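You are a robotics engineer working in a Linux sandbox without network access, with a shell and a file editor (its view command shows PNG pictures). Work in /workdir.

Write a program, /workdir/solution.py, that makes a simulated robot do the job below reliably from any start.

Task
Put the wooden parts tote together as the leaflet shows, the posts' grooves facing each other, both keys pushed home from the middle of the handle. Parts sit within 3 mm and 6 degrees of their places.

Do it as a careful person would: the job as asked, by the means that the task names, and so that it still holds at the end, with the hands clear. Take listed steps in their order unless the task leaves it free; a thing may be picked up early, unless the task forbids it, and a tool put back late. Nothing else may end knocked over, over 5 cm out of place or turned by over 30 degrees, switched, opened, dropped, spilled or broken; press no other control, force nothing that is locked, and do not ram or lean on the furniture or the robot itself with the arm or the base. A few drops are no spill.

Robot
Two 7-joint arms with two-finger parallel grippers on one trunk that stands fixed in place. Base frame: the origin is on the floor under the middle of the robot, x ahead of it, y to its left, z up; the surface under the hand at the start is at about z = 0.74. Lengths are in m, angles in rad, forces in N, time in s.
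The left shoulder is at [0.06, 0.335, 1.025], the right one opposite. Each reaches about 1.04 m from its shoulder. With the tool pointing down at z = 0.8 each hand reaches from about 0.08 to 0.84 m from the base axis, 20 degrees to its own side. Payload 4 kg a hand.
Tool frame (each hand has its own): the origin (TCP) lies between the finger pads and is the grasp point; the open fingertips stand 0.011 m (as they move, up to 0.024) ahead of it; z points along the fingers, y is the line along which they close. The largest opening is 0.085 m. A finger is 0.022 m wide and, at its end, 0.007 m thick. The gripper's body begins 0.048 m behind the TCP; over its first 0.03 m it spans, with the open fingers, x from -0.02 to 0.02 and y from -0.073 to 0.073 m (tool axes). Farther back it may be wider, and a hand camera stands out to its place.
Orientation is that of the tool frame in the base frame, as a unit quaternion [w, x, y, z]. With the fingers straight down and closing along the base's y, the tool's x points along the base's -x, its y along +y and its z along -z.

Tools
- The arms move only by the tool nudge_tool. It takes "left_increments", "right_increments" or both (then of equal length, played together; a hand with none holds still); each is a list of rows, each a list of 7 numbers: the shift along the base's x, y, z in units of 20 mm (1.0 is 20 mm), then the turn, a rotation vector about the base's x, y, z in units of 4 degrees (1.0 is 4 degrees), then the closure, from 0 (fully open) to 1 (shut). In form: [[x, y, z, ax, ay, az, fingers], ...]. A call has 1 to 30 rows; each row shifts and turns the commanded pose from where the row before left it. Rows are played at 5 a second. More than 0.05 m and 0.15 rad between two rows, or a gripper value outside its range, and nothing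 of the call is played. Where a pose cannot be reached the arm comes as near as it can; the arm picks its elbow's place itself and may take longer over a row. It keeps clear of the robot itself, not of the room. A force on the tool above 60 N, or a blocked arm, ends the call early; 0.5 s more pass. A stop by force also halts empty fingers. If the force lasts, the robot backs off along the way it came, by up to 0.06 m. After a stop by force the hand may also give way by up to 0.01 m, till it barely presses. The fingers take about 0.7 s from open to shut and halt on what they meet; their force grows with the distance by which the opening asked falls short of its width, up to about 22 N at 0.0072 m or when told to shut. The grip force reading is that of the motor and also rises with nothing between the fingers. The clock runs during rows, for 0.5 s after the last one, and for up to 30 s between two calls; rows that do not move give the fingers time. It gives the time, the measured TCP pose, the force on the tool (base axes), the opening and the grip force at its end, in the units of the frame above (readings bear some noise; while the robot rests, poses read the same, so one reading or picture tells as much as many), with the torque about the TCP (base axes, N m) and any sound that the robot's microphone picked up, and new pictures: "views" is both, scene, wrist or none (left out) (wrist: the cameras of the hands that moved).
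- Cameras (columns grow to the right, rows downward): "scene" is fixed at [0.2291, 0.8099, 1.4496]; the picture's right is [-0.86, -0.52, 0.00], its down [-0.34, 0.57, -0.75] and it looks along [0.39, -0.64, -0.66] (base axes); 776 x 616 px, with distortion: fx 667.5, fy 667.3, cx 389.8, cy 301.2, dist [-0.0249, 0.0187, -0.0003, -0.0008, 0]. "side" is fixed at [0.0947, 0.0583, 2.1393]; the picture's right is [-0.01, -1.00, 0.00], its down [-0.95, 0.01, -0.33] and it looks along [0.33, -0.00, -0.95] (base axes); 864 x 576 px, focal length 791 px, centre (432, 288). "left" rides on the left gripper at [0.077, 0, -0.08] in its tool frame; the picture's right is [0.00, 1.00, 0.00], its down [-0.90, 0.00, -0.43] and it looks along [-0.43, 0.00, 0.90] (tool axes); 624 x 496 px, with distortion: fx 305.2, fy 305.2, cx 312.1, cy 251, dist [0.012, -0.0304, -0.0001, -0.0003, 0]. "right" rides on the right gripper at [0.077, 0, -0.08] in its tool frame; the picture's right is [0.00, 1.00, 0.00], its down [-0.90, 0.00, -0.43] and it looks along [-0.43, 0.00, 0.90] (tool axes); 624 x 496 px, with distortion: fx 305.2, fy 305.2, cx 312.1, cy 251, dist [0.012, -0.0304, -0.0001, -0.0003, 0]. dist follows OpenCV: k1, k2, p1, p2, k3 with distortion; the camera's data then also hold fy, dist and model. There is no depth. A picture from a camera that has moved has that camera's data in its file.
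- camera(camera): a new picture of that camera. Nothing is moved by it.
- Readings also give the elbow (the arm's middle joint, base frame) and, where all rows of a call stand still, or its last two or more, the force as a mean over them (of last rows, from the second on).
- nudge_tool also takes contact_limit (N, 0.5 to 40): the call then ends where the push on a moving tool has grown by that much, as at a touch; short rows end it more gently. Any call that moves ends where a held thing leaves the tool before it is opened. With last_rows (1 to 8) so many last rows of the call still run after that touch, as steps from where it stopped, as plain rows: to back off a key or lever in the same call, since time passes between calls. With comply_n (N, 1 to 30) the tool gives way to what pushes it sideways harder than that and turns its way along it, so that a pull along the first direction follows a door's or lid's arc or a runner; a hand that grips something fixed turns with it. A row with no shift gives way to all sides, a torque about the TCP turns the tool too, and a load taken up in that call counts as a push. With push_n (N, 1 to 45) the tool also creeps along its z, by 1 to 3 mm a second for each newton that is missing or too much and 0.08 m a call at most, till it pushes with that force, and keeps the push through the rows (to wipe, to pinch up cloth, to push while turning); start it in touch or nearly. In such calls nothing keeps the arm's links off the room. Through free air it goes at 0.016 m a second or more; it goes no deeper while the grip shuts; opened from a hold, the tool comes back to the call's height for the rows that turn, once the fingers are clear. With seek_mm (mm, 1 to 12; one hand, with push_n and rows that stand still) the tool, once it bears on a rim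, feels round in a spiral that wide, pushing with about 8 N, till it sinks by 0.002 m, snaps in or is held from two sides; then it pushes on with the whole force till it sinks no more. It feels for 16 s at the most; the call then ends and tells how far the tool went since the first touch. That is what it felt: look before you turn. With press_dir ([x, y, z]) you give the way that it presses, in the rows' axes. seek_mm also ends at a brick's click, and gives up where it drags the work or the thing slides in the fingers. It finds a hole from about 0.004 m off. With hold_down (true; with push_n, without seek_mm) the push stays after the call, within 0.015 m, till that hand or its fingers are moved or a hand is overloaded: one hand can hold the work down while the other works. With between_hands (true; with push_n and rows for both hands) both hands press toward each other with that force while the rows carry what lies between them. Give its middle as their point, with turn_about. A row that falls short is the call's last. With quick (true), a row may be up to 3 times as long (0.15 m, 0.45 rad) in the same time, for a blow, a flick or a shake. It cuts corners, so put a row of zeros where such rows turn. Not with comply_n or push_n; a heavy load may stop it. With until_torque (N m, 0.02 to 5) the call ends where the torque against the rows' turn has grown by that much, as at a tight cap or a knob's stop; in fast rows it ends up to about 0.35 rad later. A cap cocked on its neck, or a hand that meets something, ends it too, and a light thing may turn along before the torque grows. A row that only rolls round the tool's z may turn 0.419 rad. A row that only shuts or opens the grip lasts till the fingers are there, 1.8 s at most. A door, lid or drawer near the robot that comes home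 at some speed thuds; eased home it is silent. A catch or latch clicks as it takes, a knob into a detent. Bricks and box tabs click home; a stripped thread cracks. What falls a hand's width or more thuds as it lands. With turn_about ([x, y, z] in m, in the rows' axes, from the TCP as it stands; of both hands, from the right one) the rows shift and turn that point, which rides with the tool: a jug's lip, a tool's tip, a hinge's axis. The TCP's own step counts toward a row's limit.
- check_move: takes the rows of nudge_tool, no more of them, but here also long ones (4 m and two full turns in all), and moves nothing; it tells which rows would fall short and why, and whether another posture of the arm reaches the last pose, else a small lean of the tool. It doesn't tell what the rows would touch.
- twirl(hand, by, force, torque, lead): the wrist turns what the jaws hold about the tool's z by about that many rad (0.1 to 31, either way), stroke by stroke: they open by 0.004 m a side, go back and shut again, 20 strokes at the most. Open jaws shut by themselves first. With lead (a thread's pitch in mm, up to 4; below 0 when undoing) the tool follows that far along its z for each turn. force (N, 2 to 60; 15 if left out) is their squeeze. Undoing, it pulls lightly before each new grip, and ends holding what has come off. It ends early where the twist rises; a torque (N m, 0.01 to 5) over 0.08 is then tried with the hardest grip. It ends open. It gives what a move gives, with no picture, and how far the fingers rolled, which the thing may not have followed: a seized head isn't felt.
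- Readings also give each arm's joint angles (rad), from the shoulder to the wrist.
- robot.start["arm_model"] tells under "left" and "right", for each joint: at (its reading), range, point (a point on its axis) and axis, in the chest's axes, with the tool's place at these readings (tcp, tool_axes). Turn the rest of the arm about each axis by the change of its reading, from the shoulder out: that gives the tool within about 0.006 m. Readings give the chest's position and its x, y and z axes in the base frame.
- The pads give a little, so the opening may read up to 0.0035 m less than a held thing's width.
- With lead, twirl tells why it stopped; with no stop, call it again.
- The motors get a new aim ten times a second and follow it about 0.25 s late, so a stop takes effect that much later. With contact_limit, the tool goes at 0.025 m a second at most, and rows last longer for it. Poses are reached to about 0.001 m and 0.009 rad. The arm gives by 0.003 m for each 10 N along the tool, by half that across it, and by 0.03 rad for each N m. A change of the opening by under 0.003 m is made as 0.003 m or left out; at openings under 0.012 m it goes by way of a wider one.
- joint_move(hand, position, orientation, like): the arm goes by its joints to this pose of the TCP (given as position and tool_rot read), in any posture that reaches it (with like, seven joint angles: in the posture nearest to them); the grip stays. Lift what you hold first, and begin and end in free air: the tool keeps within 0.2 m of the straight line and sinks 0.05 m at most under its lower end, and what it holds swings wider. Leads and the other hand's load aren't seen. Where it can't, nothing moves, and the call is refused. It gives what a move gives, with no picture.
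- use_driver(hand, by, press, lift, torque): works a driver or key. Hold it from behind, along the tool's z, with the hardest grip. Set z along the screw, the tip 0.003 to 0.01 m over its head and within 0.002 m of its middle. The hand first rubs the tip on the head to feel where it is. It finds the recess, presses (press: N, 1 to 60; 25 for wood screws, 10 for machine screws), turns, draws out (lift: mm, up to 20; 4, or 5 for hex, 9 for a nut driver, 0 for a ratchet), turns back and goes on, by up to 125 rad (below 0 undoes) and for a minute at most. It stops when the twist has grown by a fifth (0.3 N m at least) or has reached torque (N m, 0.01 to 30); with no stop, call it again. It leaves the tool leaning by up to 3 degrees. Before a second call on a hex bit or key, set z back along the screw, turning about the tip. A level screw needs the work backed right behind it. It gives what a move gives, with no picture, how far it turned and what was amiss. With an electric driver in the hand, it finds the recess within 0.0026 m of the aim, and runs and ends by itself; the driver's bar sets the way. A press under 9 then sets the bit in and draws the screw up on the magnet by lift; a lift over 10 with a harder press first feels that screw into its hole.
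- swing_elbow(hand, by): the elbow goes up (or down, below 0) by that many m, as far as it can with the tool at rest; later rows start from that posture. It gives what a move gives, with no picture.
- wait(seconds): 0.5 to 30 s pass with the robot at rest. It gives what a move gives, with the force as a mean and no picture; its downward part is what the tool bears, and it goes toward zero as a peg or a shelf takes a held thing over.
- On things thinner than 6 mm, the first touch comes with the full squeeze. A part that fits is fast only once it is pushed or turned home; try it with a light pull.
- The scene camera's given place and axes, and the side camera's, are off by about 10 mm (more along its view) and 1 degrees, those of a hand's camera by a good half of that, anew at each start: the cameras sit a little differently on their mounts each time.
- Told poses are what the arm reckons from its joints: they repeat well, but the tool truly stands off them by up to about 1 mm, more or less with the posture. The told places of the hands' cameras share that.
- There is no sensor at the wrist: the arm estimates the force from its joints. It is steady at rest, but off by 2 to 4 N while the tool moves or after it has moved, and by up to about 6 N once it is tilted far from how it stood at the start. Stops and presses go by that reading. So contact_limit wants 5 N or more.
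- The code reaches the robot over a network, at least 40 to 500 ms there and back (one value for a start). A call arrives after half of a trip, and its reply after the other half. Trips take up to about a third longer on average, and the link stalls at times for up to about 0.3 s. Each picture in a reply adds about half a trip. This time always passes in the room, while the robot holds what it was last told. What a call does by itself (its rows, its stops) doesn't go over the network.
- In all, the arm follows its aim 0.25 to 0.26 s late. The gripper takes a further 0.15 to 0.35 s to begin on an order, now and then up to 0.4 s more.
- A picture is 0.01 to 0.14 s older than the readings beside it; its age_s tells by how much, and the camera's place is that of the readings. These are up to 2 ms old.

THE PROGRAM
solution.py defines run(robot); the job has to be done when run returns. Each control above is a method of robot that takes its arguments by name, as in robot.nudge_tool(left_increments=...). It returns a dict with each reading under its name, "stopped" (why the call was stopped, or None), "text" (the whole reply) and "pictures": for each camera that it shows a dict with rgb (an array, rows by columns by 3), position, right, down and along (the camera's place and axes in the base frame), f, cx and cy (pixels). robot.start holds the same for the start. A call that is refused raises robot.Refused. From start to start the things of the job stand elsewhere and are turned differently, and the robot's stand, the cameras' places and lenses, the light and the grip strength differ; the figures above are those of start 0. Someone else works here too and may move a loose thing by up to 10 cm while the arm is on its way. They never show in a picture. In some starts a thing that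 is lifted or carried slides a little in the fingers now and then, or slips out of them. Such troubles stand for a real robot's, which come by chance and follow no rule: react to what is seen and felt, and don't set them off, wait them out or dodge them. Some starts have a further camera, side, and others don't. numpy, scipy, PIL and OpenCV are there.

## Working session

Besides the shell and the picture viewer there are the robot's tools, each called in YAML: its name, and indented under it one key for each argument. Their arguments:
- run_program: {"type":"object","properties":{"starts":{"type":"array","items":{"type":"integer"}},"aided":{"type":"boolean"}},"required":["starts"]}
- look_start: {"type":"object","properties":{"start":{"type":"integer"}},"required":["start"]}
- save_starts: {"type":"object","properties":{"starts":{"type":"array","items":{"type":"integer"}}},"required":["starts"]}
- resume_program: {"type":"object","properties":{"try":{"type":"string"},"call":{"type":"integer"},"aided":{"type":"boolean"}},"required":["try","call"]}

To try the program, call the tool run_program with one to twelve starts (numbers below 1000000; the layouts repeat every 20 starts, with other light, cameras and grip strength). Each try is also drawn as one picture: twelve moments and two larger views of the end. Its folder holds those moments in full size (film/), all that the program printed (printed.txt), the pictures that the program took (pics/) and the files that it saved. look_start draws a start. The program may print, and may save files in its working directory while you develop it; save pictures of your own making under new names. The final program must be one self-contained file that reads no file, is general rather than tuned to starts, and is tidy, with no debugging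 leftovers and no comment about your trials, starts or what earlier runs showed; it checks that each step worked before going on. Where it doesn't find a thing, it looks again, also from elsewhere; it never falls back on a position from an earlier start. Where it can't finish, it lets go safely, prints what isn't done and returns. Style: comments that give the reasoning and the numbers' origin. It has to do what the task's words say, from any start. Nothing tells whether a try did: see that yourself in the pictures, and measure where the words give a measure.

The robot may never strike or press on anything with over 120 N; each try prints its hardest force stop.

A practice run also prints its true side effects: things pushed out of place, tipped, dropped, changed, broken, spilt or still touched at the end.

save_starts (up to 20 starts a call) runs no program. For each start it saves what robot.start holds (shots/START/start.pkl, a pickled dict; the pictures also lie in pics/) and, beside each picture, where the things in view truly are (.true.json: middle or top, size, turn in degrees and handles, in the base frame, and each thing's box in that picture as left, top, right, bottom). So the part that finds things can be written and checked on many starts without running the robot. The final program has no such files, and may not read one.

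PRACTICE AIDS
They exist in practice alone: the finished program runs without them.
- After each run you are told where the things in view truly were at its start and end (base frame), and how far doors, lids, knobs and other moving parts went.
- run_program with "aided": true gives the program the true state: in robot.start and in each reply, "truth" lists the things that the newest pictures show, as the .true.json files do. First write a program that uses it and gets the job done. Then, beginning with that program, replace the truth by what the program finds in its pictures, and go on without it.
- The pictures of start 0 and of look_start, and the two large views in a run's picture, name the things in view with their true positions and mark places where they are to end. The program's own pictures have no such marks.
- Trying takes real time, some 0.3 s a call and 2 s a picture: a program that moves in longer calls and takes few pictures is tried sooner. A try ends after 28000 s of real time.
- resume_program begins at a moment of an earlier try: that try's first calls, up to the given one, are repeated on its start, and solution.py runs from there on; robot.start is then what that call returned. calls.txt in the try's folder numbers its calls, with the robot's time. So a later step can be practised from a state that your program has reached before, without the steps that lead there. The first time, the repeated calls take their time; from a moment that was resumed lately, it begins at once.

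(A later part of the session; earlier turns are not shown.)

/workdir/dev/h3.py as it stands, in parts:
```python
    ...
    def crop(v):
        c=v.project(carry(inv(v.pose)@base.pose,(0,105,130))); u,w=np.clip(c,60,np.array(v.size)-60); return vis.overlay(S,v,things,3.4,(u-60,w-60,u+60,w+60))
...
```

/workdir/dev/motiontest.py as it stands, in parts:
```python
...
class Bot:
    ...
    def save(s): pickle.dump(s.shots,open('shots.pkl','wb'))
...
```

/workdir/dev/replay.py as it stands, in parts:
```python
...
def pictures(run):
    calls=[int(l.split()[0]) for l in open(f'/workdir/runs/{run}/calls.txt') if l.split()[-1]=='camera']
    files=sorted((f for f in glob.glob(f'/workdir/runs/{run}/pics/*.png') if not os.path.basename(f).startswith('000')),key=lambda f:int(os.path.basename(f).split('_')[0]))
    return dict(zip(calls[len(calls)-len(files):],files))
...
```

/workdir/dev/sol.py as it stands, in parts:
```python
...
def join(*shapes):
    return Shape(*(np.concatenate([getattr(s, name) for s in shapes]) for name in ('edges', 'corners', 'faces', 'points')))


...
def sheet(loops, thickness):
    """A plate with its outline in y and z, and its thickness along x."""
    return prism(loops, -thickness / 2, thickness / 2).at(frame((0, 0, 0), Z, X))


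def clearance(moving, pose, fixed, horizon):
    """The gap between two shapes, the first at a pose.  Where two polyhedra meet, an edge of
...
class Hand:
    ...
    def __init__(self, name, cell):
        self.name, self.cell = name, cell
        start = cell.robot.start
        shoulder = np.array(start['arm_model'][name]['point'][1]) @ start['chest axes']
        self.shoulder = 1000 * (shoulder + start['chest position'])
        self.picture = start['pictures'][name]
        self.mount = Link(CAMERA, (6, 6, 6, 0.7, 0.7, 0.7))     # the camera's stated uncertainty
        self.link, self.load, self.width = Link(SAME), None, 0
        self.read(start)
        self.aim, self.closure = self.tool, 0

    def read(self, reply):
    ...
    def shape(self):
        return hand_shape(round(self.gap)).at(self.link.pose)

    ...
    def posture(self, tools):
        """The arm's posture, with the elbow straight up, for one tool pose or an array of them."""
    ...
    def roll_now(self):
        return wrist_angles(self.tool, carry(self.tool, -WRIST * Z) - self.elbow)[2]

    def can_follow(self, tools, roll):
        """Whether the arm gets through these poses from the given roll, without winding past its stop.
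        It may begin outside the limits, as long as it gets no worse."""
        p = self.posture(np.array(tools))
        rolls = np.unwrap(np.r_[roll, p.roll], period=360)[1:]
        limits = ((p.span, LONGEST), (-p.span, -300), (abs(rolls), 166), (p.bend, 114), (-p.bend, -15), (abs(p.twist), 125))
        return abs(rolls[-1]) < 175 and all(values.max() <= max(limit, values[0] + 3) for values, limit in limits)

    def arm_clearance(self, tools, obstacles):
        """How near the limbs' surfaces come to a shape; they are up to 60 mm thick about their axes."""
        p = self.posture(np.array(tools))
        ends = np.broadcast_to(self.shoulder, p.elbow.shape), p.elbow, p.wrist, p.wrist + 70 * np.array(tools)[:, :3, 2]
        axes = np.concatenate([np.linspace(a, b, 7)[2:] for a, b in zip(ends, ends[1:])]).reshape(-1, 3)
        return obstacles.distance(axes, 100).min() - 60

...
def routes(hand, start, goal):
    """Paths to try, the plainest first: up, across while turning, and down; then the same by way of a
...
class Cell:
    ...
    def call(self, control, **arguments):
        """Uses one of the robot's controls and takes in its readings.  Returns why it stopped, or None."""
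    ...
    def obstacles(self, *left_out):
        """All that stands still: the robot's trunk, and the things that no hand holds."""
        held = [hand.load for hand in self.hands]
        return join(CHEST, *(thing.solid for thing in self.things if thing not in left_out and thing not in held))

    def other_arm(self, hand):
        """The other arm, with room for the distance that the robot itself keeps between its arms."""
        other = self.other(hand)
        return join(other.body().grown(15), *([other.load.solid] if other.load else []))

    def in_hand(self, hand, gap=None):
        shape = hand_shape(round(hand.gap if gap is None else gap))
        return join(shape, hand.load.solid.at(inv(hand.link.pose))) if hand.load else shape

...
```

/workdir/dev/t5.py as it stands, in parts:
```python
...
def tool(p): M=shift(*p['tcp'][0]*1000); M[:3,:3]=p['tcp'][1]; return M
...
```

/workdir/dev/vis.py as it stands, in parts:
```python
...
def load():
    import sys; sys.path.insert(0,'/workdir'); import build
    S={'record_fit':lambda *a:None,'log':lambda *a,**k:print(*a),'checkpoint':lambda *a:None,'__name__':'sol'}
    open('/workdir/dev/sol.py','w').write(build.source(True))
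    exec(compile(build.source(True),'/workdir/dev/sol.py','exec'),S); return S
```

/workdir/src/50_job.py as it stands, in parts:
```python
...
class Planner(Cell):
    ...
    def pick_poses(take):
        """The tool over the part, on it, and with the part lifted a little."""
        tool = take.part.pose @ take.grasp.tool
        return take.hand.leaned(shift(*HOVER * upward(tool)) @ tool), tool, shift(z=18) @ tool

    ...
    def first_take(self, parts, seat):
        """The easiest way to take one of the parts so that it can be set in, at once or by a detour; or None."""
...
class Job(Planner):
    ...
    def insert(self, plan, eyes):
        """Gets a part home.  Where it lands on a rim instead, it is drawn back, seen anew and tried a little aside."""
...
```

```bash
cd /workdir; grep -v -e candidate -e 'borne out' runs/013_start2/log.txt | awk '$1>=480' | grep -v ' play ' | cut -c1-200; grep -A22 'PRESS' runs/013_start2/log.txt | grep ' play ' | head -24 | cut -c1-140
```

```text
 480  906.5    poise [[-0.03, -0.14, 0.04], [-0.03, -0.17, 0.03]]
 481  908.9   key to 6 [[-0.25, -0.34, -0.26], [-0.25, -0.37, -0.27]] [-2.  -0.6 -0.7]
 484  910.8   key to 3 [[-0.27, -0.14, -0.25], [-0.27, -0.17, -0.28]] [-1.1  1.  -1.4]
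 490  913.4   key let go [ 0.21 -0.13  0.42] [0.3 0.  0.1]
 490  913.4 PRESS left (0, -1) 1.41
 494  929.4    raised elbow left 54 swivel 13
 495  929.4   key [-0.51 -0.72  0.16] [ 0.1 -0.7 -0.9] arm [-0.21  0.54  0.07]
 501  937.3   squeezed 42.5 39.2 grip 10.2 [-0.3 -0.1 -1.3]
 505  940.4   squeezed 39.2 33.2 grip 4.3 [-0.4  0.6  1.8]
 509  947.5   squeezed 33.2 30.4 grip 12.3 [-1.3  0.3  1.7]
 513  950.6   squeezed 30.4 25.5 grip 7.0 [-0.3  0.7  1.9]
 517  957.7   squeezed 25.5 23.5 grip 12.1 [-1.   0.3  2.8]
 521  960.7   squeezed 23.5 19.1 grip 8.1 [-0.8  0.4  2.4]
 528  964.6   SITS 0.75 1.89 5.92 [-1.01 -2.34  0.51] [-5.91 -0.32  0.05]
 532  973.4   patches key [(-42.0, -309.0, 0.0, 0.49), (218.0, -203.0, 50.0, 1.88), (193.0, -192.0, 6.0, 2.37)]
 540  989.0 FOUND key [ -43.7 -306.1   -0.4] up [ 0.02 -0.01  1.  ] heading 137
 540  989.0 PLAN key [  -0. -102.] right from [ -44. -306.] tool z [ 0.  0. -1.] y [-1.  0.  0.] at [  0. -13.  27.]
 543 1001.0   pick look [-0.1   1.42 -1.67] [ 0.36 -0.37 -0.44] arm [0.57 0.04 0.09]
 550 1017.6   watch 12 doubt [0.21, 0.44] [-119.    4.  141.]
 553 1024.3    slide [ 1. -2.] -0.0 14
 553 1024.3   observe 0.59 moved [ 1.2  0.2 -2.3] [-0.1  0.2 -0.1] base [0.29 0.13]
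 556 1026.4    slide [-1.  0.] 0.8 1
 556 1026.4   observe 0.63 moved [ 0.1  0.  -0.1] [-0.  -0.3  0. ] base [0.31 0.12]
 557 1028.3    poise [[-0.26, -0.32, -0.36], [-0.26, -0.32, -0.35]]
 558 1030.8   key to 6 [[-0.14, -0.25, -0.31], [-0.14, -0.25, -0.31]] [-0.6  2.8 -1.2]
 561 1032.6   key to 3 [[0.13, 0.38, -0.16], [0.13, 0.38, -0.15]] [-0.2  0.9 -0.7]
 567 1035.7   key let go [-0.24  0.73  0.29] [ 0.9  0.9 -0.3]
 567 1035.7 PRESS right (0, 1) 1.35
 571 1047.2   key [0.15 0.47 0.12] [0.2 0.7 1.3] arm [ 0.17 -0.54  0.01]
 577 1054.6   squeezed 42.9 38.5 grip 8.0 [-0.2  1.1  1.3]
 581 1057.9   squeezed 38.5 31.9 grip 1.2 [ 0.2  0.1 -0.9]
 585 1061.1   squeezed 31.9 28.4 grip 10.1 [-0.5  0.2 -1.5]
 589 1064.2   squeezed 28.4 22.4 grip 3.6 [-0.6  0.6 -1.6]
 593 1067.4   squeezed 22.4 19.1 grip 11.5 [-0.5  1.3 -1. ]
 600 1071.3   SITS 0.64 1.42 3.79 [ 0.67 -1.62 -0.02] [-3.37  1.19  1.26]
 604 1079.0 END real 409 cpu 23
 491  915.3    play left 1  err [-0.3 -0.5  0.3] 0.22 F [ 1.8 -0.1 -1.7] gap 55.2 swivel 10 roll 67 
 492  920.4    play right 22  err [ 0.4 -0.6  0.5] 0.23 F [-1.6  0.5 -1. ] gap 27.9 swivel 1 roll -109 
 493  927.1    play left 30  err [ 0.1 -0.5  0.3] 0.54 F [-0.5  0.3 -0.1] gap 55.2 swivel 49 roll -3 
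 496  932.6    play left 11 {'contact_limit': 8} err [-0.3 -0.  -0.6] 0.31 F [ 0.9 -0.1 -0.2] gap 55.2 swivel 12 roll -21 
 499  934.2    play left 3  err [ 0.3 -0.  -0.5] 0.36 F [0.3 0.  0.1] gap 42.5 swivel 12 roll -21 
 500  935.3    play left 2  err [-0.3  0.   0.2] 0.36 F [ 0.4  0.  -0.1] gap 42.5 swivel 13 roll -21 
 501  937.3    play left 1  err [ 0.1 -0.8 -0.5] 0.49 F [-0.3 -0.1 -1.3] gap 39.2 swivel 12 roll -21 
 504  938.7    play left 2  err [-0.5 -0.1 -0.1] 0.3 F [-0.5 -0.1 -1.5] gap 39.2 swivel 12 roll -21 
 505  940.4    play left 1  err [0.2 0.3 0.5] 0.3 F [-0.4  0.6  1.8] gap 33.2 swivel 12 roll -21 
 508  941.8    play left 2  err [-0.2  0.1 -0. ] 0.32 F [ 0.2 -0.4 -0.2] gap 33.2 swivel 12 roll -20 
 509  947.5    play left 1  err [ 0.2 -0.2  0.3] 0.46 F [-1.3  0.3  1.7] gap 30.4 swivel 12 roll -21 
 512  948.9    play left 2  err [ 0.1 -0.4  0.2] 0.06 F [-1.  -0.2 -0.1] gap 30.4 swivel 12 roll -20 
 513  950.6    play left 1  err [0.2 0.2 0.6] 0.16 F [-0.3  0.7  1.9] gap 25.5 swivel 12 roll -20 
 516  952.1    play left 2  err [ 0.  -0.6  0.1] 0.18 F [-0.2  0.1  2.3] gap 25.5 swivel 12 roll -20 
 517  957.7    play left 1  err [ 0.  -0.4  0.2] 0.09 F [-1.   0.3  2.8] gap 23.5 swivel 12 roll -20 
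 568 1037.7    play right 1  err [ 0.3  0.2 -0.5] 0.0 F [ 0.6  0.7 -0.4] gap 56.1 swivel 4 roll -63 
 569 1043.3    play left 23  err [-0.7 -0.2  0.8] 0.2 F [-2.1  0.7 -0.9] gap 85.1 swivel 2 roll 102 
 570 1047.2    play right 16  err [ 0.1  0.4 -0.2] 0.26 F [-1.1  1.1 -0.1] gap 56.1 swivel -10 roll 17 
 572 1050.2    play right 10 {'contact_limit': 8} err [ 0.5  0.7 -0.3] 0.25 F [-0.8  1.  -0.7] gap 56.1 swivel -9 roll 17 
 575 1051.8    play right 3  err [ 0.1  0.1 -0. ] 0.25 F [-0.5  1.6 -1.4] gap 42.9 swivel -10 roll 17 
 576 1052.8    play right 2  err [0.2 0.4 0.4] 0.35 F [ 0.   0.9 -1.4] gap 42.9 swivel -10 roll 16 
 577 1054.6    play right 1  err [0.2 0.8 1. ] 0.4 F [-0.2  1.1  1.3] gap 38.5 swivel -10 roll 16 
 580 1056.0    play right 2  err [0.2 0.5 0.5] 0.57 F [0.5 1.7 2.1] gap 38.5 swivel -10 roll 16 
 581 1057.9    play right 1  err [-0.3 -0.7 -1.2] 0.19 F [ 0.2  0.1 -0.9] gap 31.9 swivel -11 roll 16 
```

```bash
cd /workdir && ls runs/013_start2/film; python3 -c "
from PIL import Image
im=Image.open('runs/013_start2/film.png'); print(im.size); w,h=im.size; im.crop((0,int(h*0.55),w,h)).save('v/a.png')"
```

```text
00_839s.png
01_839s.png
02_885s.png
03_885s.png
04_933s.png
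05_933s.png
06_982s.png
07_982s.png
08_1034s.png
09_1034s.png
10_1079s.png
11_1079s.png
(1280, 1000)
```

View /workdir/v/a.png

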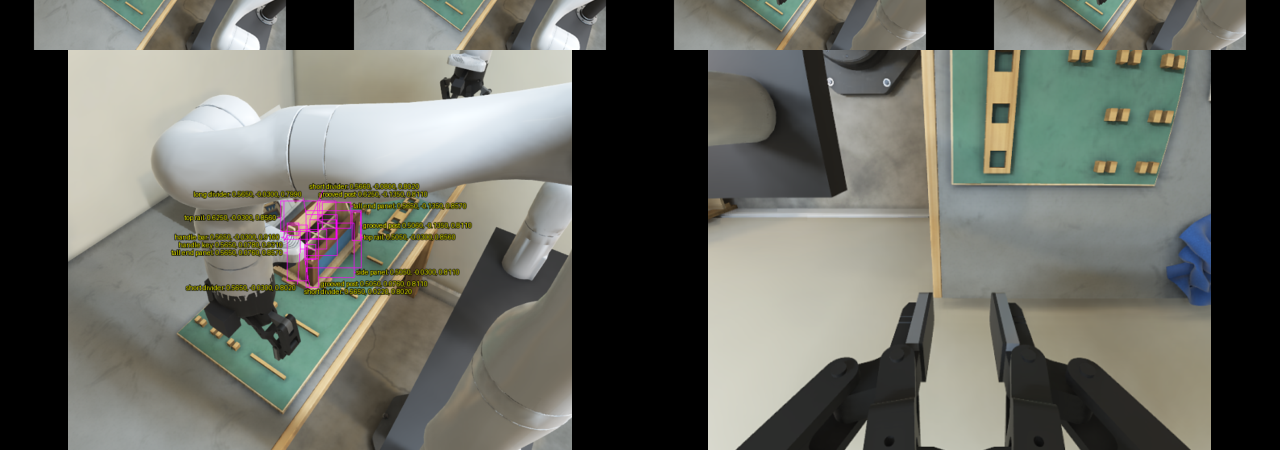

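```bash
cd /workdir && ls runs/013_start2/pics | tr '\n' ' ' | cut -c1-900; echo; grep camera runs/013_start2/calls.txt | awk '$1>451{printf "%s ", $1}'; echo; cat > dev/crop.py <<'EOF'
"""crop.py run scale size kitx,kity,kitz(base mm) call... : plain crops round a base-frame point using the stated camera data"""
import sys,json,numpy as np,cv2,replay,vis
from PIL import Image
run,scale,size=sys.argv[1],float(sys.argv[2]),int(sys.argv[3]); p=np.array(eval(sys.argv[4]))/1000
m=replay.pictures(run); ims=[]
cols=int(([a[5:] for a in sys.argv if a[:5]=='cols=']+[4])[0])
for n in [int(a) for a in sys.argv[5:] if a.isdigit()]:
    f=m[n]; j=json.load(open(f[:-4]+'.json')); im=np.array(Image.open(f).convert('RGB'))
    d=p-np.array(j['position']); z=d@j['along']; u=j['cx']+j['f']*(d@j['right'])/z; v=j['cy']+j['f']*(d@j['down'])/z
    h=size//2; u,v=np.clip([u,v],h,np.array(im.shape[1::-1])-h).astype(int)
    c=cv2.resize(im[v-h:v+h,u-h:u+h],None,fx=scale,fy=scale,interpolation=cv2.INTER_CUBIC); cv2.putText(c,str(n),(3,14),0,.5,(255,0,255)); ims.append(c)
vis.sheet(ims,cols=cols)
EOF
cat runs/013_start2/pics/$(ls runs/013_start2/pics | grep json | tail -1)
```

```text
502_left.json 502_left.png 507_right.json 507_right.png 509_right.json 509_right.png 511_right.json 511_right.png 513_right.json 513_right.png 515_right.json 515_right.png 518_right.json 518_right.png 527_right.json 527_right.png 528_left.json 528_left.png 530_right.json 530_right.png 531_left.json 531_left.png 534_right.json 534_right.png 535_left.json 535_left.png 537_right.json 537_right.png 538_left.json 538_left.png 541_right.json 541_right.png 542_left.json 542_left.png 547_left.json 547_left.png 550_left.json 550_left.png 551_right.json 551_right.png 555_left.json 555_left.png 556_right.json 556_right.png 559_left.json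 559_left.png 560_right.json 560_right.png 563_left.json 563_left.png 564_right.json 564_right.png 567_left.json 567_left.png 568_right.json 568_right.png 571_left.json 571_left.png 572_right.json 572_right.png 575_left.json 575_left.png 576_right.json 576_right.png 

456 458 460 462 464 467 475 476 478 479 482 483 485 486 489 490 495 497 498 502 503 506 507 510 511 514 515 518 519 522 523 527 528 532 534 536 538 540 543 552 553 555 556 559 560 562 563 566 567 571 573 574 578 579 582 583 586 587 590 591 594 595 599 600 
{"position": [0.6414, -0.1296, 1.0817], "right": [-0.001, -1.0, 0.003], "down": [-0.9041, 0.0022, 0.4272], "along": [-0.4272, -0.0022, -0.9041], "f": 305.2, "cx": 312.1, "cy": 251.0, "fy": 305.2, "dist": [0.012, -0.0304, -0.0001, -0.0003, 0], "model": "radial", "age_s": 0.027}
```

```bash
cd /workdir && ls runs/013_start2/pics/*.png | wc -l;  ls runs/013_start2/pics/*.png | xargs -n1 basename | tr '\n' ' '; echo; ls runs/011_start2/pics/*.png | wc -l; grep -c camera runs/011_start2/calls.txt; ls runs/011_start2/pics/*.png | xargs -n1 basename | sort -n | tail -4; tail -3 runs/011_start2/calls.txt; tail -2 runs/013_start2/calls.txt
```

```text
65
502_left.png 507_right.png 509_right.png 511_right.png 513_right.png 515_right.png 518_right.png 527_right.png 528_left.png 530_right.png 531_left.png 534_right.png 535_left.png 537_right.png 538_left.png 541_right.png 542_left.png 547_left.png 550_left.png 551_right.png 555_left.png 556_right.png 559_left.png 560_right.png 563_left.png 564_right.png 567_left.png 568_right.png 571_left.png 572_right.png 575_left.png 576_right.png 580_right.png 581_left.png 585_right.png 587_right.png 590_right.png 592_right.png 594_right.png 597_right.png 606_right.png 607_left.png 609_right.png 610_left.png 613_right.png 614_left.png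 616_right.png 617_left.png 621_right.png 622_left.png 626_right.png 628_right.png 629_left.png 633_right.png 634_left.png 637_right.png 638_left.png 641_right.png 642_left.png 645_right.png 646_left.png 649_right.png 650_left.png 654_left.png 655_right.png 
205
201
614_right.png
615_left.png
618_right.png
619_left.png
621 1076.3 s swing_elbow
622 1080.8 s nudge_tool
623 1083.5 s swing_elbow
603 1075.0 s nudge_tool
604 1079.0 s nudge_tool
```

```bash
cd /workdir && python3 dev/crop.py 013_start2 4 80 565,72,930 490 498 503 511 519 523 527 528 cols=4
```

```text
(no output)
```

View /workdir/v/a.png

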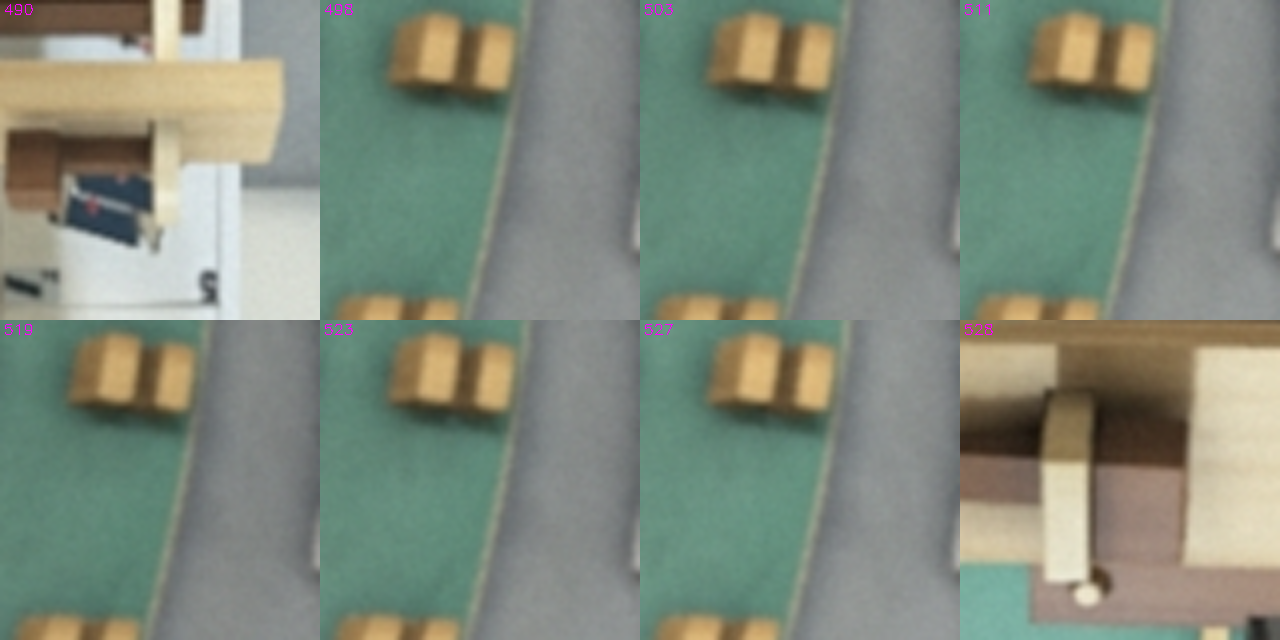

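```bash
cd /workdir && python3 dev/crop.py 013_start2 2.2 150 565,72,930 497 510 522 528 553 567 cols=3; python3 dev/show.py 013_start2 3 200 528 >/dev/null; cp v/a.png v/b.png; python3 dev/crop.py 013_start2 2.2 150 565,72,930 497 510 522 528 553 567 cols=3; python3 -c "
from PIL import Image
a=Image.open('v/a.png'); b=Image.open('v/b.png').crop((0,0,600,600)); c=Image.new('RGB',(a.width+600,660)); c.paste(a,(0,0)); c.paste(b,(a.width,0)); c.save('v/a.png')"
```

```text
(no output)
```

View /workdir/v/a.png

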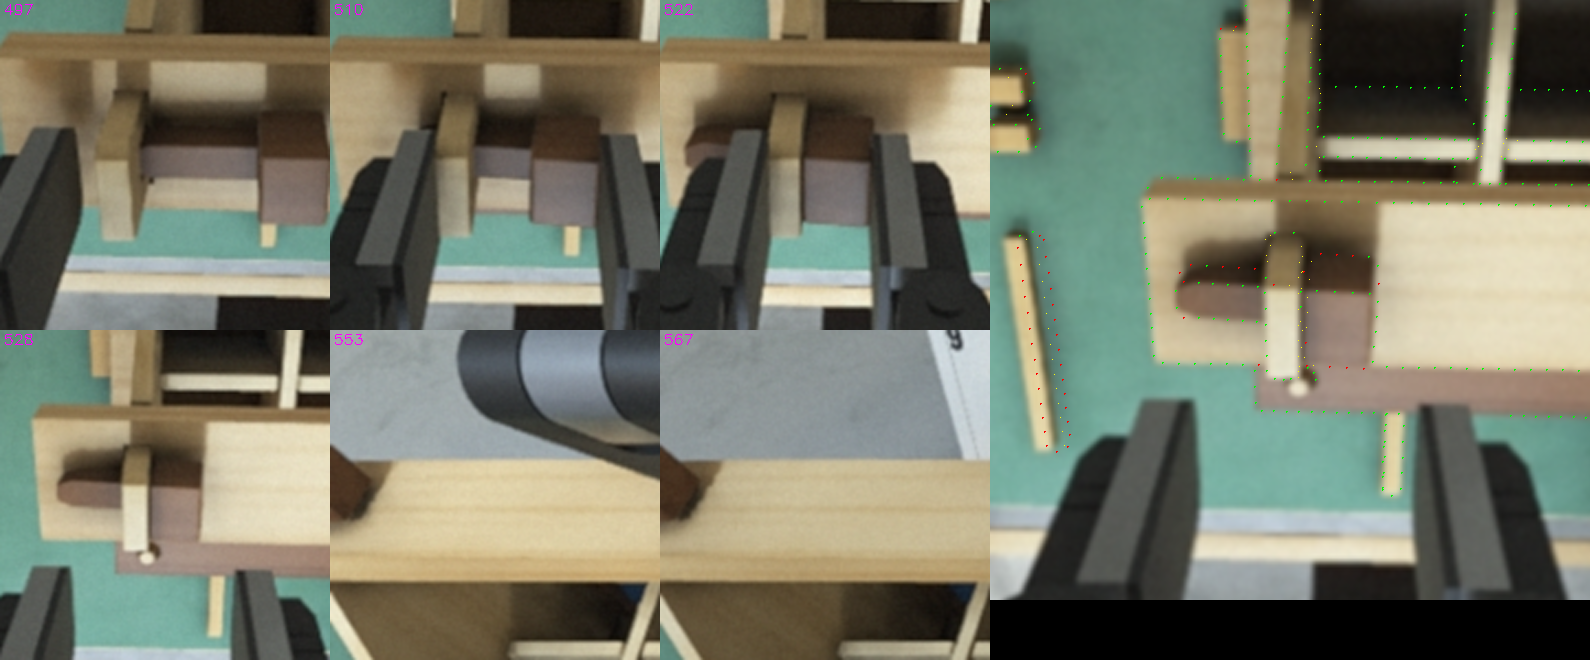

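```bash
cd /workdir && for r in 4 13; do echo "== $r"; n=$(grep -n TROUBLE runs/011_start$r/log.txt | head -1 | cut -d: -f1); sed -n "$((n-8)),$((n+45))p" runs/011_start$r/log.txt | grep -v -e 'borne out' -e candidate | cut -c1-170 | head -$([ $r = 4 ] && echo 16 || echo 45); done; echo == 2; grep -B4 -m1 'fell short' runs/011_start2/log.txt | cut -c1-170;  grep -B14 -m1 'fell short' runs/011_start8/log.txt | grep -v 'borne out' | cut -c1-170; grep -m1 -A6 'TEXT' runs/011_start8/log.txt | cut -c1-500
```

```text
== 4
 150  278.2   seen [[0.19, -0.05, 0.35], [-0.11, -0.04, 0.82]]
 151  280.2    play left 1  err [ 0.  -0.1 -0.1] 0.11 F [-0.2  0.7  1. ] gap 17.9 swivel -18 roll 32 
 152  281.4    play left 3  err [-0.4 -0.4  0.4] 0.0 F [-0.9  0.7  0. ] gap 17.9 swivel -18 roll 34 
 154  281.4   SITS 0.95 0.52 0.22 [-0.02  0.03  0.51] [-0.17  0.07 -0.13]
 154  281.4 PLAN end panel [  0. 105.] right from [ 100. -345.] tool z [ 0.  0. -1.] y [1. 0. 0.] at [  0.   0. 164.]
 155  283.8    play right 1  err [-0.  -0.1  0.6] 0.21 F [-2.2 -0.3 -0.9] gap 25.6 swivel -3 roll 43 
 156  288.8    play left 20  err [ 0.1 -0.8 -0.1] 0.08 F [-0.5 -0.2 -0.3] gap 17.9 swivel -2 roll 98 
 156  288.8 TROUBLE the right hand has no clear way
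 157  290.0    play left 1 {'contact_limit': 20} err [0.1 0.1 0. ] 0.0 F [-0.5 -0.2 -0.4] gap 17.9 swivel -2 roll 98 
 158  290.8    play right 1 {'contact_limit': 20} err [ 0. -0.  0.] 0.0 F [-2.8 -0.4 -0.9] gap 25.6 swivel -3 roll 43 
 158  290.8 PLAN end panel [  0. 105.] right from [ 100. -345.] tool z [ 0.  0. -1.] y [1. 0. 0.] at [  0.   0. 164.]
 158  290.8 TROUBLE the right hand has no clear way
 159  292.6    play left 1 {'contact_limit': 20} err [0.  0.1 0. ] 0.0 F [-0.5 -0.2 -0.3] gap 17.9 swivel -2 roll 98 
 160  293.4    play right 1 {'contact_limit': 20} err [-0.1  0.   0. ] 0.0 F [-2.9 -0.4 -0.9] gap 25.6 swivel -3 roll 43 
 160  293.4 PLAN end panel [  0. 105.] right from [ 100. -345.] tool z [ 0.  0. -1.] y [1. 0. 0.] at [  0.   0. 164.]
 160  293.4 TROUBLE the right hand has no clear way
== 13
left_moment: [0.04, 0.15, 0.06]
left_finger_gap: 0.0847
left_finger_force: 0.1
left_joint angles: [-0.25, 0.988, -0.148, 1.271, -0.614, 1.602, 2.443]
left_elbow: [0.3981, 0.422, 1.2571]
right_position: [0.5548, -0.1733, 1.0476]
right_tool_rot: [0.002, 0.77, 0.63
 190  377.4    play right 20  err [ 89.9 -88.3   0.9] 79.26 F [ 0.3 -0.2  0.7] gap 0.0 swivel 18 roll -50 stopped in row 7 (right hand): the held thing left the tool; the
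 190  377.4 TROUBLE the end panel slipped out of the fingers
 191  378.3    play left 1 {'contact_limit': 20} err [-0.1  0.1  0. ] 0.0 F [ 2.3 -0.7  0.1] gap 84.7 swivel -8 roll 139 
 192  379.2    play right 1 {'contact_limit': 20} err [-0.  0.  0.] 0.0 F [0.3 1.8 1.1] gap 0.0 swivel 18 roll -50 
 193  383.0    play left 15  err [ 0.6 -0.8  0.8] 0.36 F [-0.2 -1.2 -0.2] gap 84.7 swivel 0 roll 109 
 194  384.7    play right 1  err [-0.   0.   0.1] 0.0 F [0.3 1.  0.3] gap 85.2 swivel 18 roll -50 
 195  386.5    play right 5  err [-0.6 -0.5 -0.3] 0.31 F [-0.2  0.5 -0.4] gap 85.2 swivel 19 roll -53 
 196  386.5   patches end panel [(111.0, -68.0, 0.0, 1.17), (189.0, -240.0, -14.0, 0.54)]
 197  389.7    play right 8  err [ 0.6  0.3 -0.6] 0.28 F [-0.9  0.2  1.3] gap 85.2 swivel 22 roll -46 
 199  393.8    play right 15  err [-0.  -0.4 -0.8] 0.37 F [ 2.8  2.1 -0.4] gap 85.2 swivel 28 roll -35 
 200  395.6    raised elbow right 30 swivel 7
 202  398.8    play right 11  err [-0.1  0.9 -0. ] 0.35 F [3.1 2.2 0.1] gap 85.2 swivel 11 roll -99 
 204  407.0    play right 10  err [-0.2 -0.4  0.4] 0.37 F [ 2.3  3.3 -1.6] gap 85.2 swivel 13 roll -109 
 206  411.8    play right 19  err [-0.  -0.5 -0.7] 0.35 F [-1.3  0.9 -0.9] gap 85.2 swivel -2 roll -95 
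 208  417.8    play right 25  err [ 0.7 -0.2 -0.8] 0.42 F [-2.6 -0.2  1.1] gap 85.2 swivel -27 roll 23 
 209  419.6    raised elbow right 25 swivel -12
 211  428.2    play right 8  err [-0.3  0.1 -0.4] 0.3 F [-0.8  2.1 -1.1] gap 85.2 swivel -5 roll 9 
 212  428.2   patches end panel [(117.0, -64.0, 0.0, 0.74), (162.0, -217.0, -14.0, 0.21), (133.0, -326.0, 0.0, 0.16)]
 213  431.6    play right 9  err [-0.9  0.7  0.9] 0.3 F [ 0.9  0.4 -1.6] gap 85.2 swivel -4 roll 1 
 215  437.6    play right 25  err [0.1 0.9 0.2] 0.26 F [ 0.3  0.2 -1.1] gap 85.2 swivel 7 roll -88 
 218  447.9    play right 42  err [-2.   2.1  0.3] 0.11 F [ 0.6  0.9 -0.5] gap 85.2 swivel -14 roll 67 
 220  452.6    play right 11  err [ 0.6 -0.6  0.1] 0.2 F [-0.4 -0.4 -2. ] gap 85.2 swivel -4 roll 111 
 221  452.6   patches end panel [(206.0, -195.0, -14.0, 0.58)]
 223  461.5    play right 34  err [ 1.2  0.5 -0.1] 0.34 F [-1.3 -0.4  0.2] gap 85.2 swivel -1 roll -103 
 224  465.8    play left 17  err [-0.3 -0.2  0.2] 0.24 F [ 1.2  0.4 -0.1] gap 84.7 swivel 4 roll 56 
 225  465.8   patches end panel [(125.0, -84.0, 0.0, 0.84), (215.0, -251.0, -14.0, 0.79)]
 226  470.7    play left 17  err [-0.2  0.4 -0.3] 0.14 F [-0.8 -1.   0.4] gap 84.7 swivel 0 roll 109 
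 227  472.7    play right 6  err [ 1.2  0.1 -0.1] 0.19 F [-0.1  0.7 -2.6] gap 85.2 swivel -6 roll -113 
 228  472.7   patches end panel []
 229  475.5    play right 6  err [0.4 0.4 0.3] 0.2 F [ 0.9 -1.  -0.3] gap 85.2 swivel -1 roll -103 
 230  478.5    play left 11  err [ 0.1  0.8 -0.2] 0.3 F [ 0.4  0.1 -0.2] gap 84.7 swivel 0 roll 121 
 231  478.5   patches end panel []
 232  481.5    play left 8  err [-0.1  0.4  0.1] 0.2 F [ 0.5 -0.8  0.5] gap 84.7 swivel 0 roll 81 
== 2
 578 1027.7    play right 21  err [0.8 0.1 0.9] 0.57 F [-0.1  0.9 -0.1] gap 27.9 swivel -1 roll -111 
 579 1032.2    play left 21  err [-6.1 55.8 33.1] 8.28 F [ 0.2  1.7 -0.6] gap 35.6 swivel -74 roll -56 
 580 1033.3    raised elbow left 188 swivel -71
 581 1034.1    play left 3  err [-4.7 55.1 33.2] 7.81 F [ 1.1 -0.1 -0.9] gap 35.6 swivel -71 roll -55 
 581 1034.1 TROUBLE the left hand fell short
 797 1411.3    play left 7 {'contact_limit': 6} err [ 0.2 -0.3  0.3] 0.24 F [ 0.5  0.5 -1.4] gap 16.0 swivel 14 roll -100 
 797 1411.3   pushed to 4 [[0.61, -0.36, -0.14], [0.61, -0.34, -0.12]] [ 0.5  0.5 -1.4] False
 798 1413.1    play left 9 {'contact_limit': 6} err [  0.1 -17.1  -0.8] 0.36 F [ 1.2  0.8 -1.9] gap 16.0 swivel 13 roll -99 stopped in row 5 (left hand): the force on the
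 798 1413.1   pushed to 26.2 [[0.15, -16.17, -0.94], [0.15, -16.13, -0.93]] [ 1.2  0.8 -1.9] True
 800 1413.1    slide [ 1. -1.] 1.6 3
 800 1413.1   observe 0.7 moved [ 0.8  0.  -0.9] [ 0.   0.7 -0.2] base [ 0.02 -0.5 ]
 800 1413.1   seen [[0.74, -13.82, 0.8], [0.74, -13.81, 0.83]]
 801 1415.9    play left 5 {'contact_limit': 15} err [1.3 4.  0.9] 1.04 F [-0.2  7.2 -1. ] gap 16.0 swivel 14 roll -102 
 801 1415.9 TROUBLE the key would not go in
 802 1417.9    play left 6 {'contact_limit': 20} err [-0.5 -4.5 -0.7] 0.48 F [ 0.2  3.7 -4. ] gap 16.0 swivel 14 roll -103 
 803 1418.8    play right 1 {'contact_limit': 20} err [ 0. -0.  0.] 0.0 F [-2.6 -1.3  0.9] gap 84.7 swivel -6 roll -120 
 804 1420.4    play left 4  err [0.8 4.9 3.8] 0.71 F [0.5 7.5 1.4] gap 16.0 swivel 14 roll -102 
 805 1421.6    play left 2  err [-1.5 -4.3 -2.4] 0.64 F [ 0.7  0.6 -0.2] gap 16.0 swivel 13 roll -102 
 805 1421.6 TROUBLE the left hand fell short
```

```bash
cd /workdir && cat > dev/st.py <<'EOF'
"""loads a saved state"""
import pickle,zlib,io,numpy as np
def state(S,path):
    class U(pickle.Unpickler):
        def persistent_load(s,p):
            if p[0]=='pic': return dict(p[2],rgb=np.zeros(p[3],np.uint8))
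            if p[0]=='g': return S[p[1].replace('_Job','Job')]
    return U(io.BytesIO(zlib.decompress(open('/workdir/runs/'+path,'rb').read()))).load()
EOF
cat > /tmp/t.py <<'EOF'
import sys; sys.path.insert(0,'/workdir/dev')
import vis,st,numpy as np,collections
np.set_printoptions(suppress=True,precision=2,linewidth=150)
S=vis.load(); globals().update({k:v for k,v in S.items() if k[:2]!='__'})
job=st.state(S,'011_start4/state_158.pkl')
seat=next(s for s in job.seats if not s.part)
take=job.first_take([p for p in job.parts if p.kind is seat.kind and not p.seat],seat)
h=take.hand; over,on,_=job.pick_poses(take)
print(h.tool[:3], h.posture(h.tool), h.roll_now()); print(over[:3],h.posture(over))
obs=join(job.obstacles(),job.other_arm(h)); shape=job.in_hand(h)
print('clear',[clearance(shape,e,obs,50) for e in (h.tool,over)],h.arm_clearance([h.tool],obs),h.arm_clearance([over],obs))
for t in job.things: 
    c=clearance(shape,h.tool,t.solid,40)
    if c<40: print(t.kind.name,c)
c=collections.Counter()
for path in routes(h,h.tool,over):
    ok=h.can_follow(path,h.roll_now()); c[ok]+=1
    if not ok and c[ok]<9:
        p=h.posture(np.array(path)); print('  ',p.span.min().round(),p.span.max().round(),p.bend.min().round(),p.bend.max().round(),abs(p.twist).max().round(),np.unwrap(np.r_[h.roll_now(),p.roll],period=360)[[1,-1]].round())
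print(c)
EOF
python3 /tmp/t.py; grep -n TROUBLE runs/011_start13/log.txt | head -4;  ls runs/011_start13/state_*
```

```text
[[   0.7    -0.49   -0.52  578.3 ]
 [  -0.38   -0.87    0.31 -103.6 ]
 [  -0.61   -0.01   -0.8   924.4 ]] Posture(elbow=array([ 433.76, -260.53, 1207.9 ]), wrist=array([ 739.8 , -199.12, 1171.16]), span=array(706.38), twist=np.float64(25.634536499422094), bend=np.float64(110.73574224882957), roll=np.float64(43.83731913763846)) 42.91828703822783
[[  -0.      1.      0.    564.81]
 [   1.      0.     -0.   -374.74]
 [  -0.      0.     -1.    963.3 ]] Posture(elbow=array([ 273.28, -351.71, 1388.57]), wrist=array([ 564.78, -374.7 , 1273.3 ]), span=array(561.98), twist=np.float64(-0.007174928883072977), bend=np.float64(68.47767978459973), roll=np.float64(-94.51445917847346))
clear [np.float64(20.656552842228827), np.float64(18.607385575230055)] 25.898836938271643 40.0
easel 20.656552842228827
   562.0 712.0 68.0 115.0 26.0 [ 44. -95.]
   476.0 706.0 39.0 111.0 32.0 [ 44. 265.]
   562.0 706.0 68.0 111.0 26.0 [ 44. 265.]
   562.0 717.0 68.0 120.0 27.0 [ 44. -95.]
   485.0 715.0 43.0 116.0 31.0 [ 44. 265.]
   562.0 715.0 68.0 116.0 27.0 [ 44. -95.]
   562.0 715.0 68.0 116.0 27.0 [ 44. 265.]
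   562.0 717.0 68.0 122.0 28.0 [ 44. -95.]
Counter({False: 160, True: 8})
277: 190  377.4 TROUBLE the end panel slipped out of the fingers
364: 274  604.1 TROUBLE the left hand has no clear way
368: 276  606.5 TROUBLE the left hand has no clear way
372: 278  613.1 TROUBLE the left hand has no clear way
runs/011_start13/state_105.pkl
runs/011_start13/state_128.pkl
runs/011_start13/state_157.pkl
runs/011_start13/state_183.pkl
runs/011_start13/state_190.pkl
runs/011_start13/state_27.pkl
runs/011_start13/state_274.pkl
runs/011_start13/state_276.pkl
runs/011_start13/state_278.pkl
runs/011_start13/state_280.pkl
runs/011_start13/state_282.pkl
runs/011_start13/state_284.pkl
runs/011_start13/state_286.pkl
runs/011_start13/state_288.pkl
runs/011_start13/state_290.pkl
runs/011_start13/state_53.pkl
runs/011_start13/state_80.pkl
```

```bash
cd /workdir && grep -n -e 'PLAN' -e TROUBLE -e TEXT runs/011_start5/log.txt | cut -c1-150 | sed -n 12,24p; n=$(grep -n 'PLAN handle' runs/011_start5/log.txt | head -1 | cut -d: -f1); sed -n "$n,$((n+26))p" runs/011_start5/log.txt | grep -v 'borne' | cut -c1-150; cat dev/h2.py
```

```text
453: 323  647.4 PLAN short divider [0. 0.] right from [  35. -205.] tool z [ 0.  0. -1.] y [-1.  0.  0.] at [ 0. 19. 65.]
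490: 350  704.2 PLAN top rail [60.  0.] left from [-80. 285.] tool z [ 0.    0.21 -0.98] y [1. 0. 0.] at [ 0. -2. 22.]
529: 381  763.3 PLAN top rail [-60.   0.] left from [-140.  285.] tool z [ 0.    0.21 -0.98] y [-1.  0.  0.] at [ 0. -2. 22.]
568: 408  805.5 PLAN handle [0. 0.] left from [-155.    0.] tool z [ 0.  0. -1.] y [-1.  0.  0.] at [ 0.  0. 19.]
671: 473  889.1 TROUBLE the handle would not go in
674: 476  896.4 TEXT time_s: 896.4
686: 476  896.4 TROUBLE stopped in row 13 (right hand): the arm was blocked (upper arm on something outside); the commanded pose is now the measured o
783: 536  963.5 TROUBLE the handle would not go in
786: 539  970.8 TEXT time_s: 970.8
798: 539  970.8 TROUBLE stopped in row 13 (right hand): the arm was blocked (upper arm on something outside); the commanded pose is now the measured o
899: 601 1040.4 TROUBLE the handle would not go in
902: 604 1047.7 TEXT time_s: 1047.7
914: 604 1047.7 TROUBLE stopped in row 13 (right hand): the arm was blocked (upper arm on something outside); the commanded pose is now the measured o
 408  805.5 PLAN handle [0. 0.] left from [-155.    0.] tool z [ 0.  0. -1.] y [-1.  0.  0.] at [ 0.  0. 19.]
 409  808.0    play left 1  err [ 0.  -0.2 -0.6] 0.11 F [-1.6 -1.4 -0.3] gap 56.4 swivel -7 roll 42 
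 410  810.8    play left 10  err [-0.   0.1 -0.4] 0.07 F [-0.2 -0.5 -0.1] gap 56.4 swivel -9 roll 38 
 411  810.8   pick look [0.19 0.05 0.09] [-0.    0.16 -0.06] arm [-0.95 -0.33  0.45]
 412  813.9    play left 9 {'contact_limit': 8} err [-0.7  0.3 -0.6] 0.32 F [-1.1 -0.7  0. ] gap 56.4 swivel -9 roll 36 
 413  816.0    play left 1  err [-0.4  0.2 -0.1] 0.3 F [-1.7 -0.5 -0.5] gap 36.0 swivel -9 roll 37 
 414  817.1    play left 2 {'contact_limit': 20} err [-0.4  0.3 -0.4] 0.0 F [-1.4 -1.2 -1.6] gap 36.0 swivel -9 roll 37 
 415  818.2    raised elbow right 44 swivel -36
 416  822.5    play right 18  err [-0.4 -0.4  0.5] 0.23 F [-1.4  1.   0.2] gap 85.3 swivel -10 roll -111 
 417  826.7    play left 17  err [ 0.  -0.2 -0. ] 0.29 F [-0.9 -0.4 -1.1] gap 36.0 swivel -10 roll 53 
 418  828.4    play left 5 {'contact_limit': 10} err [0.1 0.8 0.3] 0.23 F [-0.5 -0.5 -0.7] gap 36.0 swivel -10 roll 53 
 418  828.4   watch 14 doubt [0.24, 0.69] [-156.    3.  192.]
 419  835.9    play right 19  err [-0.9  1.1  0.3] 0.08 F [0.7 0.5 1.8] gap 85.3 swivel -10 roll 124 
 421  835.9    slide [-4. -1.] -0.0 15
 421  835.9   observe 0.89 moved [-0.5 -0.   0.1] [ 0.3  0.1 -0.2] base [-0.11  0.2 ]
 422  838.5    play left 4 {'contact_limit': 15} err [-0.2 -0.6 -0.1] 0.38 F [-1.3 -1.1 -1.2] gap 36.0 swivel -10 roll 52 
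 424  838.5    slide [0. 0.] 0.0 0
 424  838.5   observe 0.86 moved [ 0.2 -0.  -0.1] [-0.1 -0.   0. ] base [-0.08  0.15]
 425  840.8    play left 3  err [ 0.7  0.3 -0.2] 0.27 F [-2.  -0.9 -0.8] gap 36.0 swivel -10 roll 52 
 425  840.8    poise [[0.53, 0.39, 0.17], [0.94, 0.39, -0.6]]
 426  842.1    play left 3  err [ 0.3 -0.3  0.4] 0.26 F [-1.  -0.3 -0.9] gap 36.0 swivel -10 roll 52 
 426  842.1    poise [[0.02, -0.31, 0.17], [0.44, -0.31, 0.59]]
 427  844.3    play left 7 {'contact_limit': 6} err [ 0.2 -0.5  4.6] 0.26 F [-1.   0.3  0.3] gap 36.0 swivel -10 roll 52 stopped in row 7 (left hand):
 427  844.3   pushed to 4 [[-0.08, -0.51, 4.37], [0.34, -0.51, 4.79]] [-1.   0.3  0.3] True
import vis,replay,numpy as np,sys
S=vis.load(); globals().update({k:v for k,v in S.items() if k[:2]!='__'})
np.set_printoptions(suppress=True,linewidth=200)
for run in sys.argv[1:]:
  prev={}
  for n,(views,things,reaches,only) in replay.fits(S,run):
    base=[t for t in things if t.kind is BASE][0]
    for t in things:
        if t.seat:
            c=t.kind.shape.corners.reshape(-1,3); d=norm(carry(t.own.pose,c)-carry(t.own.home,c),axis=1).max(); key=(t.kind.name,*t.own.home[:2,3].round().tolist())
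            if abs(d-prev.get(key,1))>1.5 and max(d,prev.get(key,0))>3: print(run,n,key,round(d,1),t.own.slack[:3].round(1),np.degrees(t.own.slack[3:]).round(1)); prev[key]=d
```

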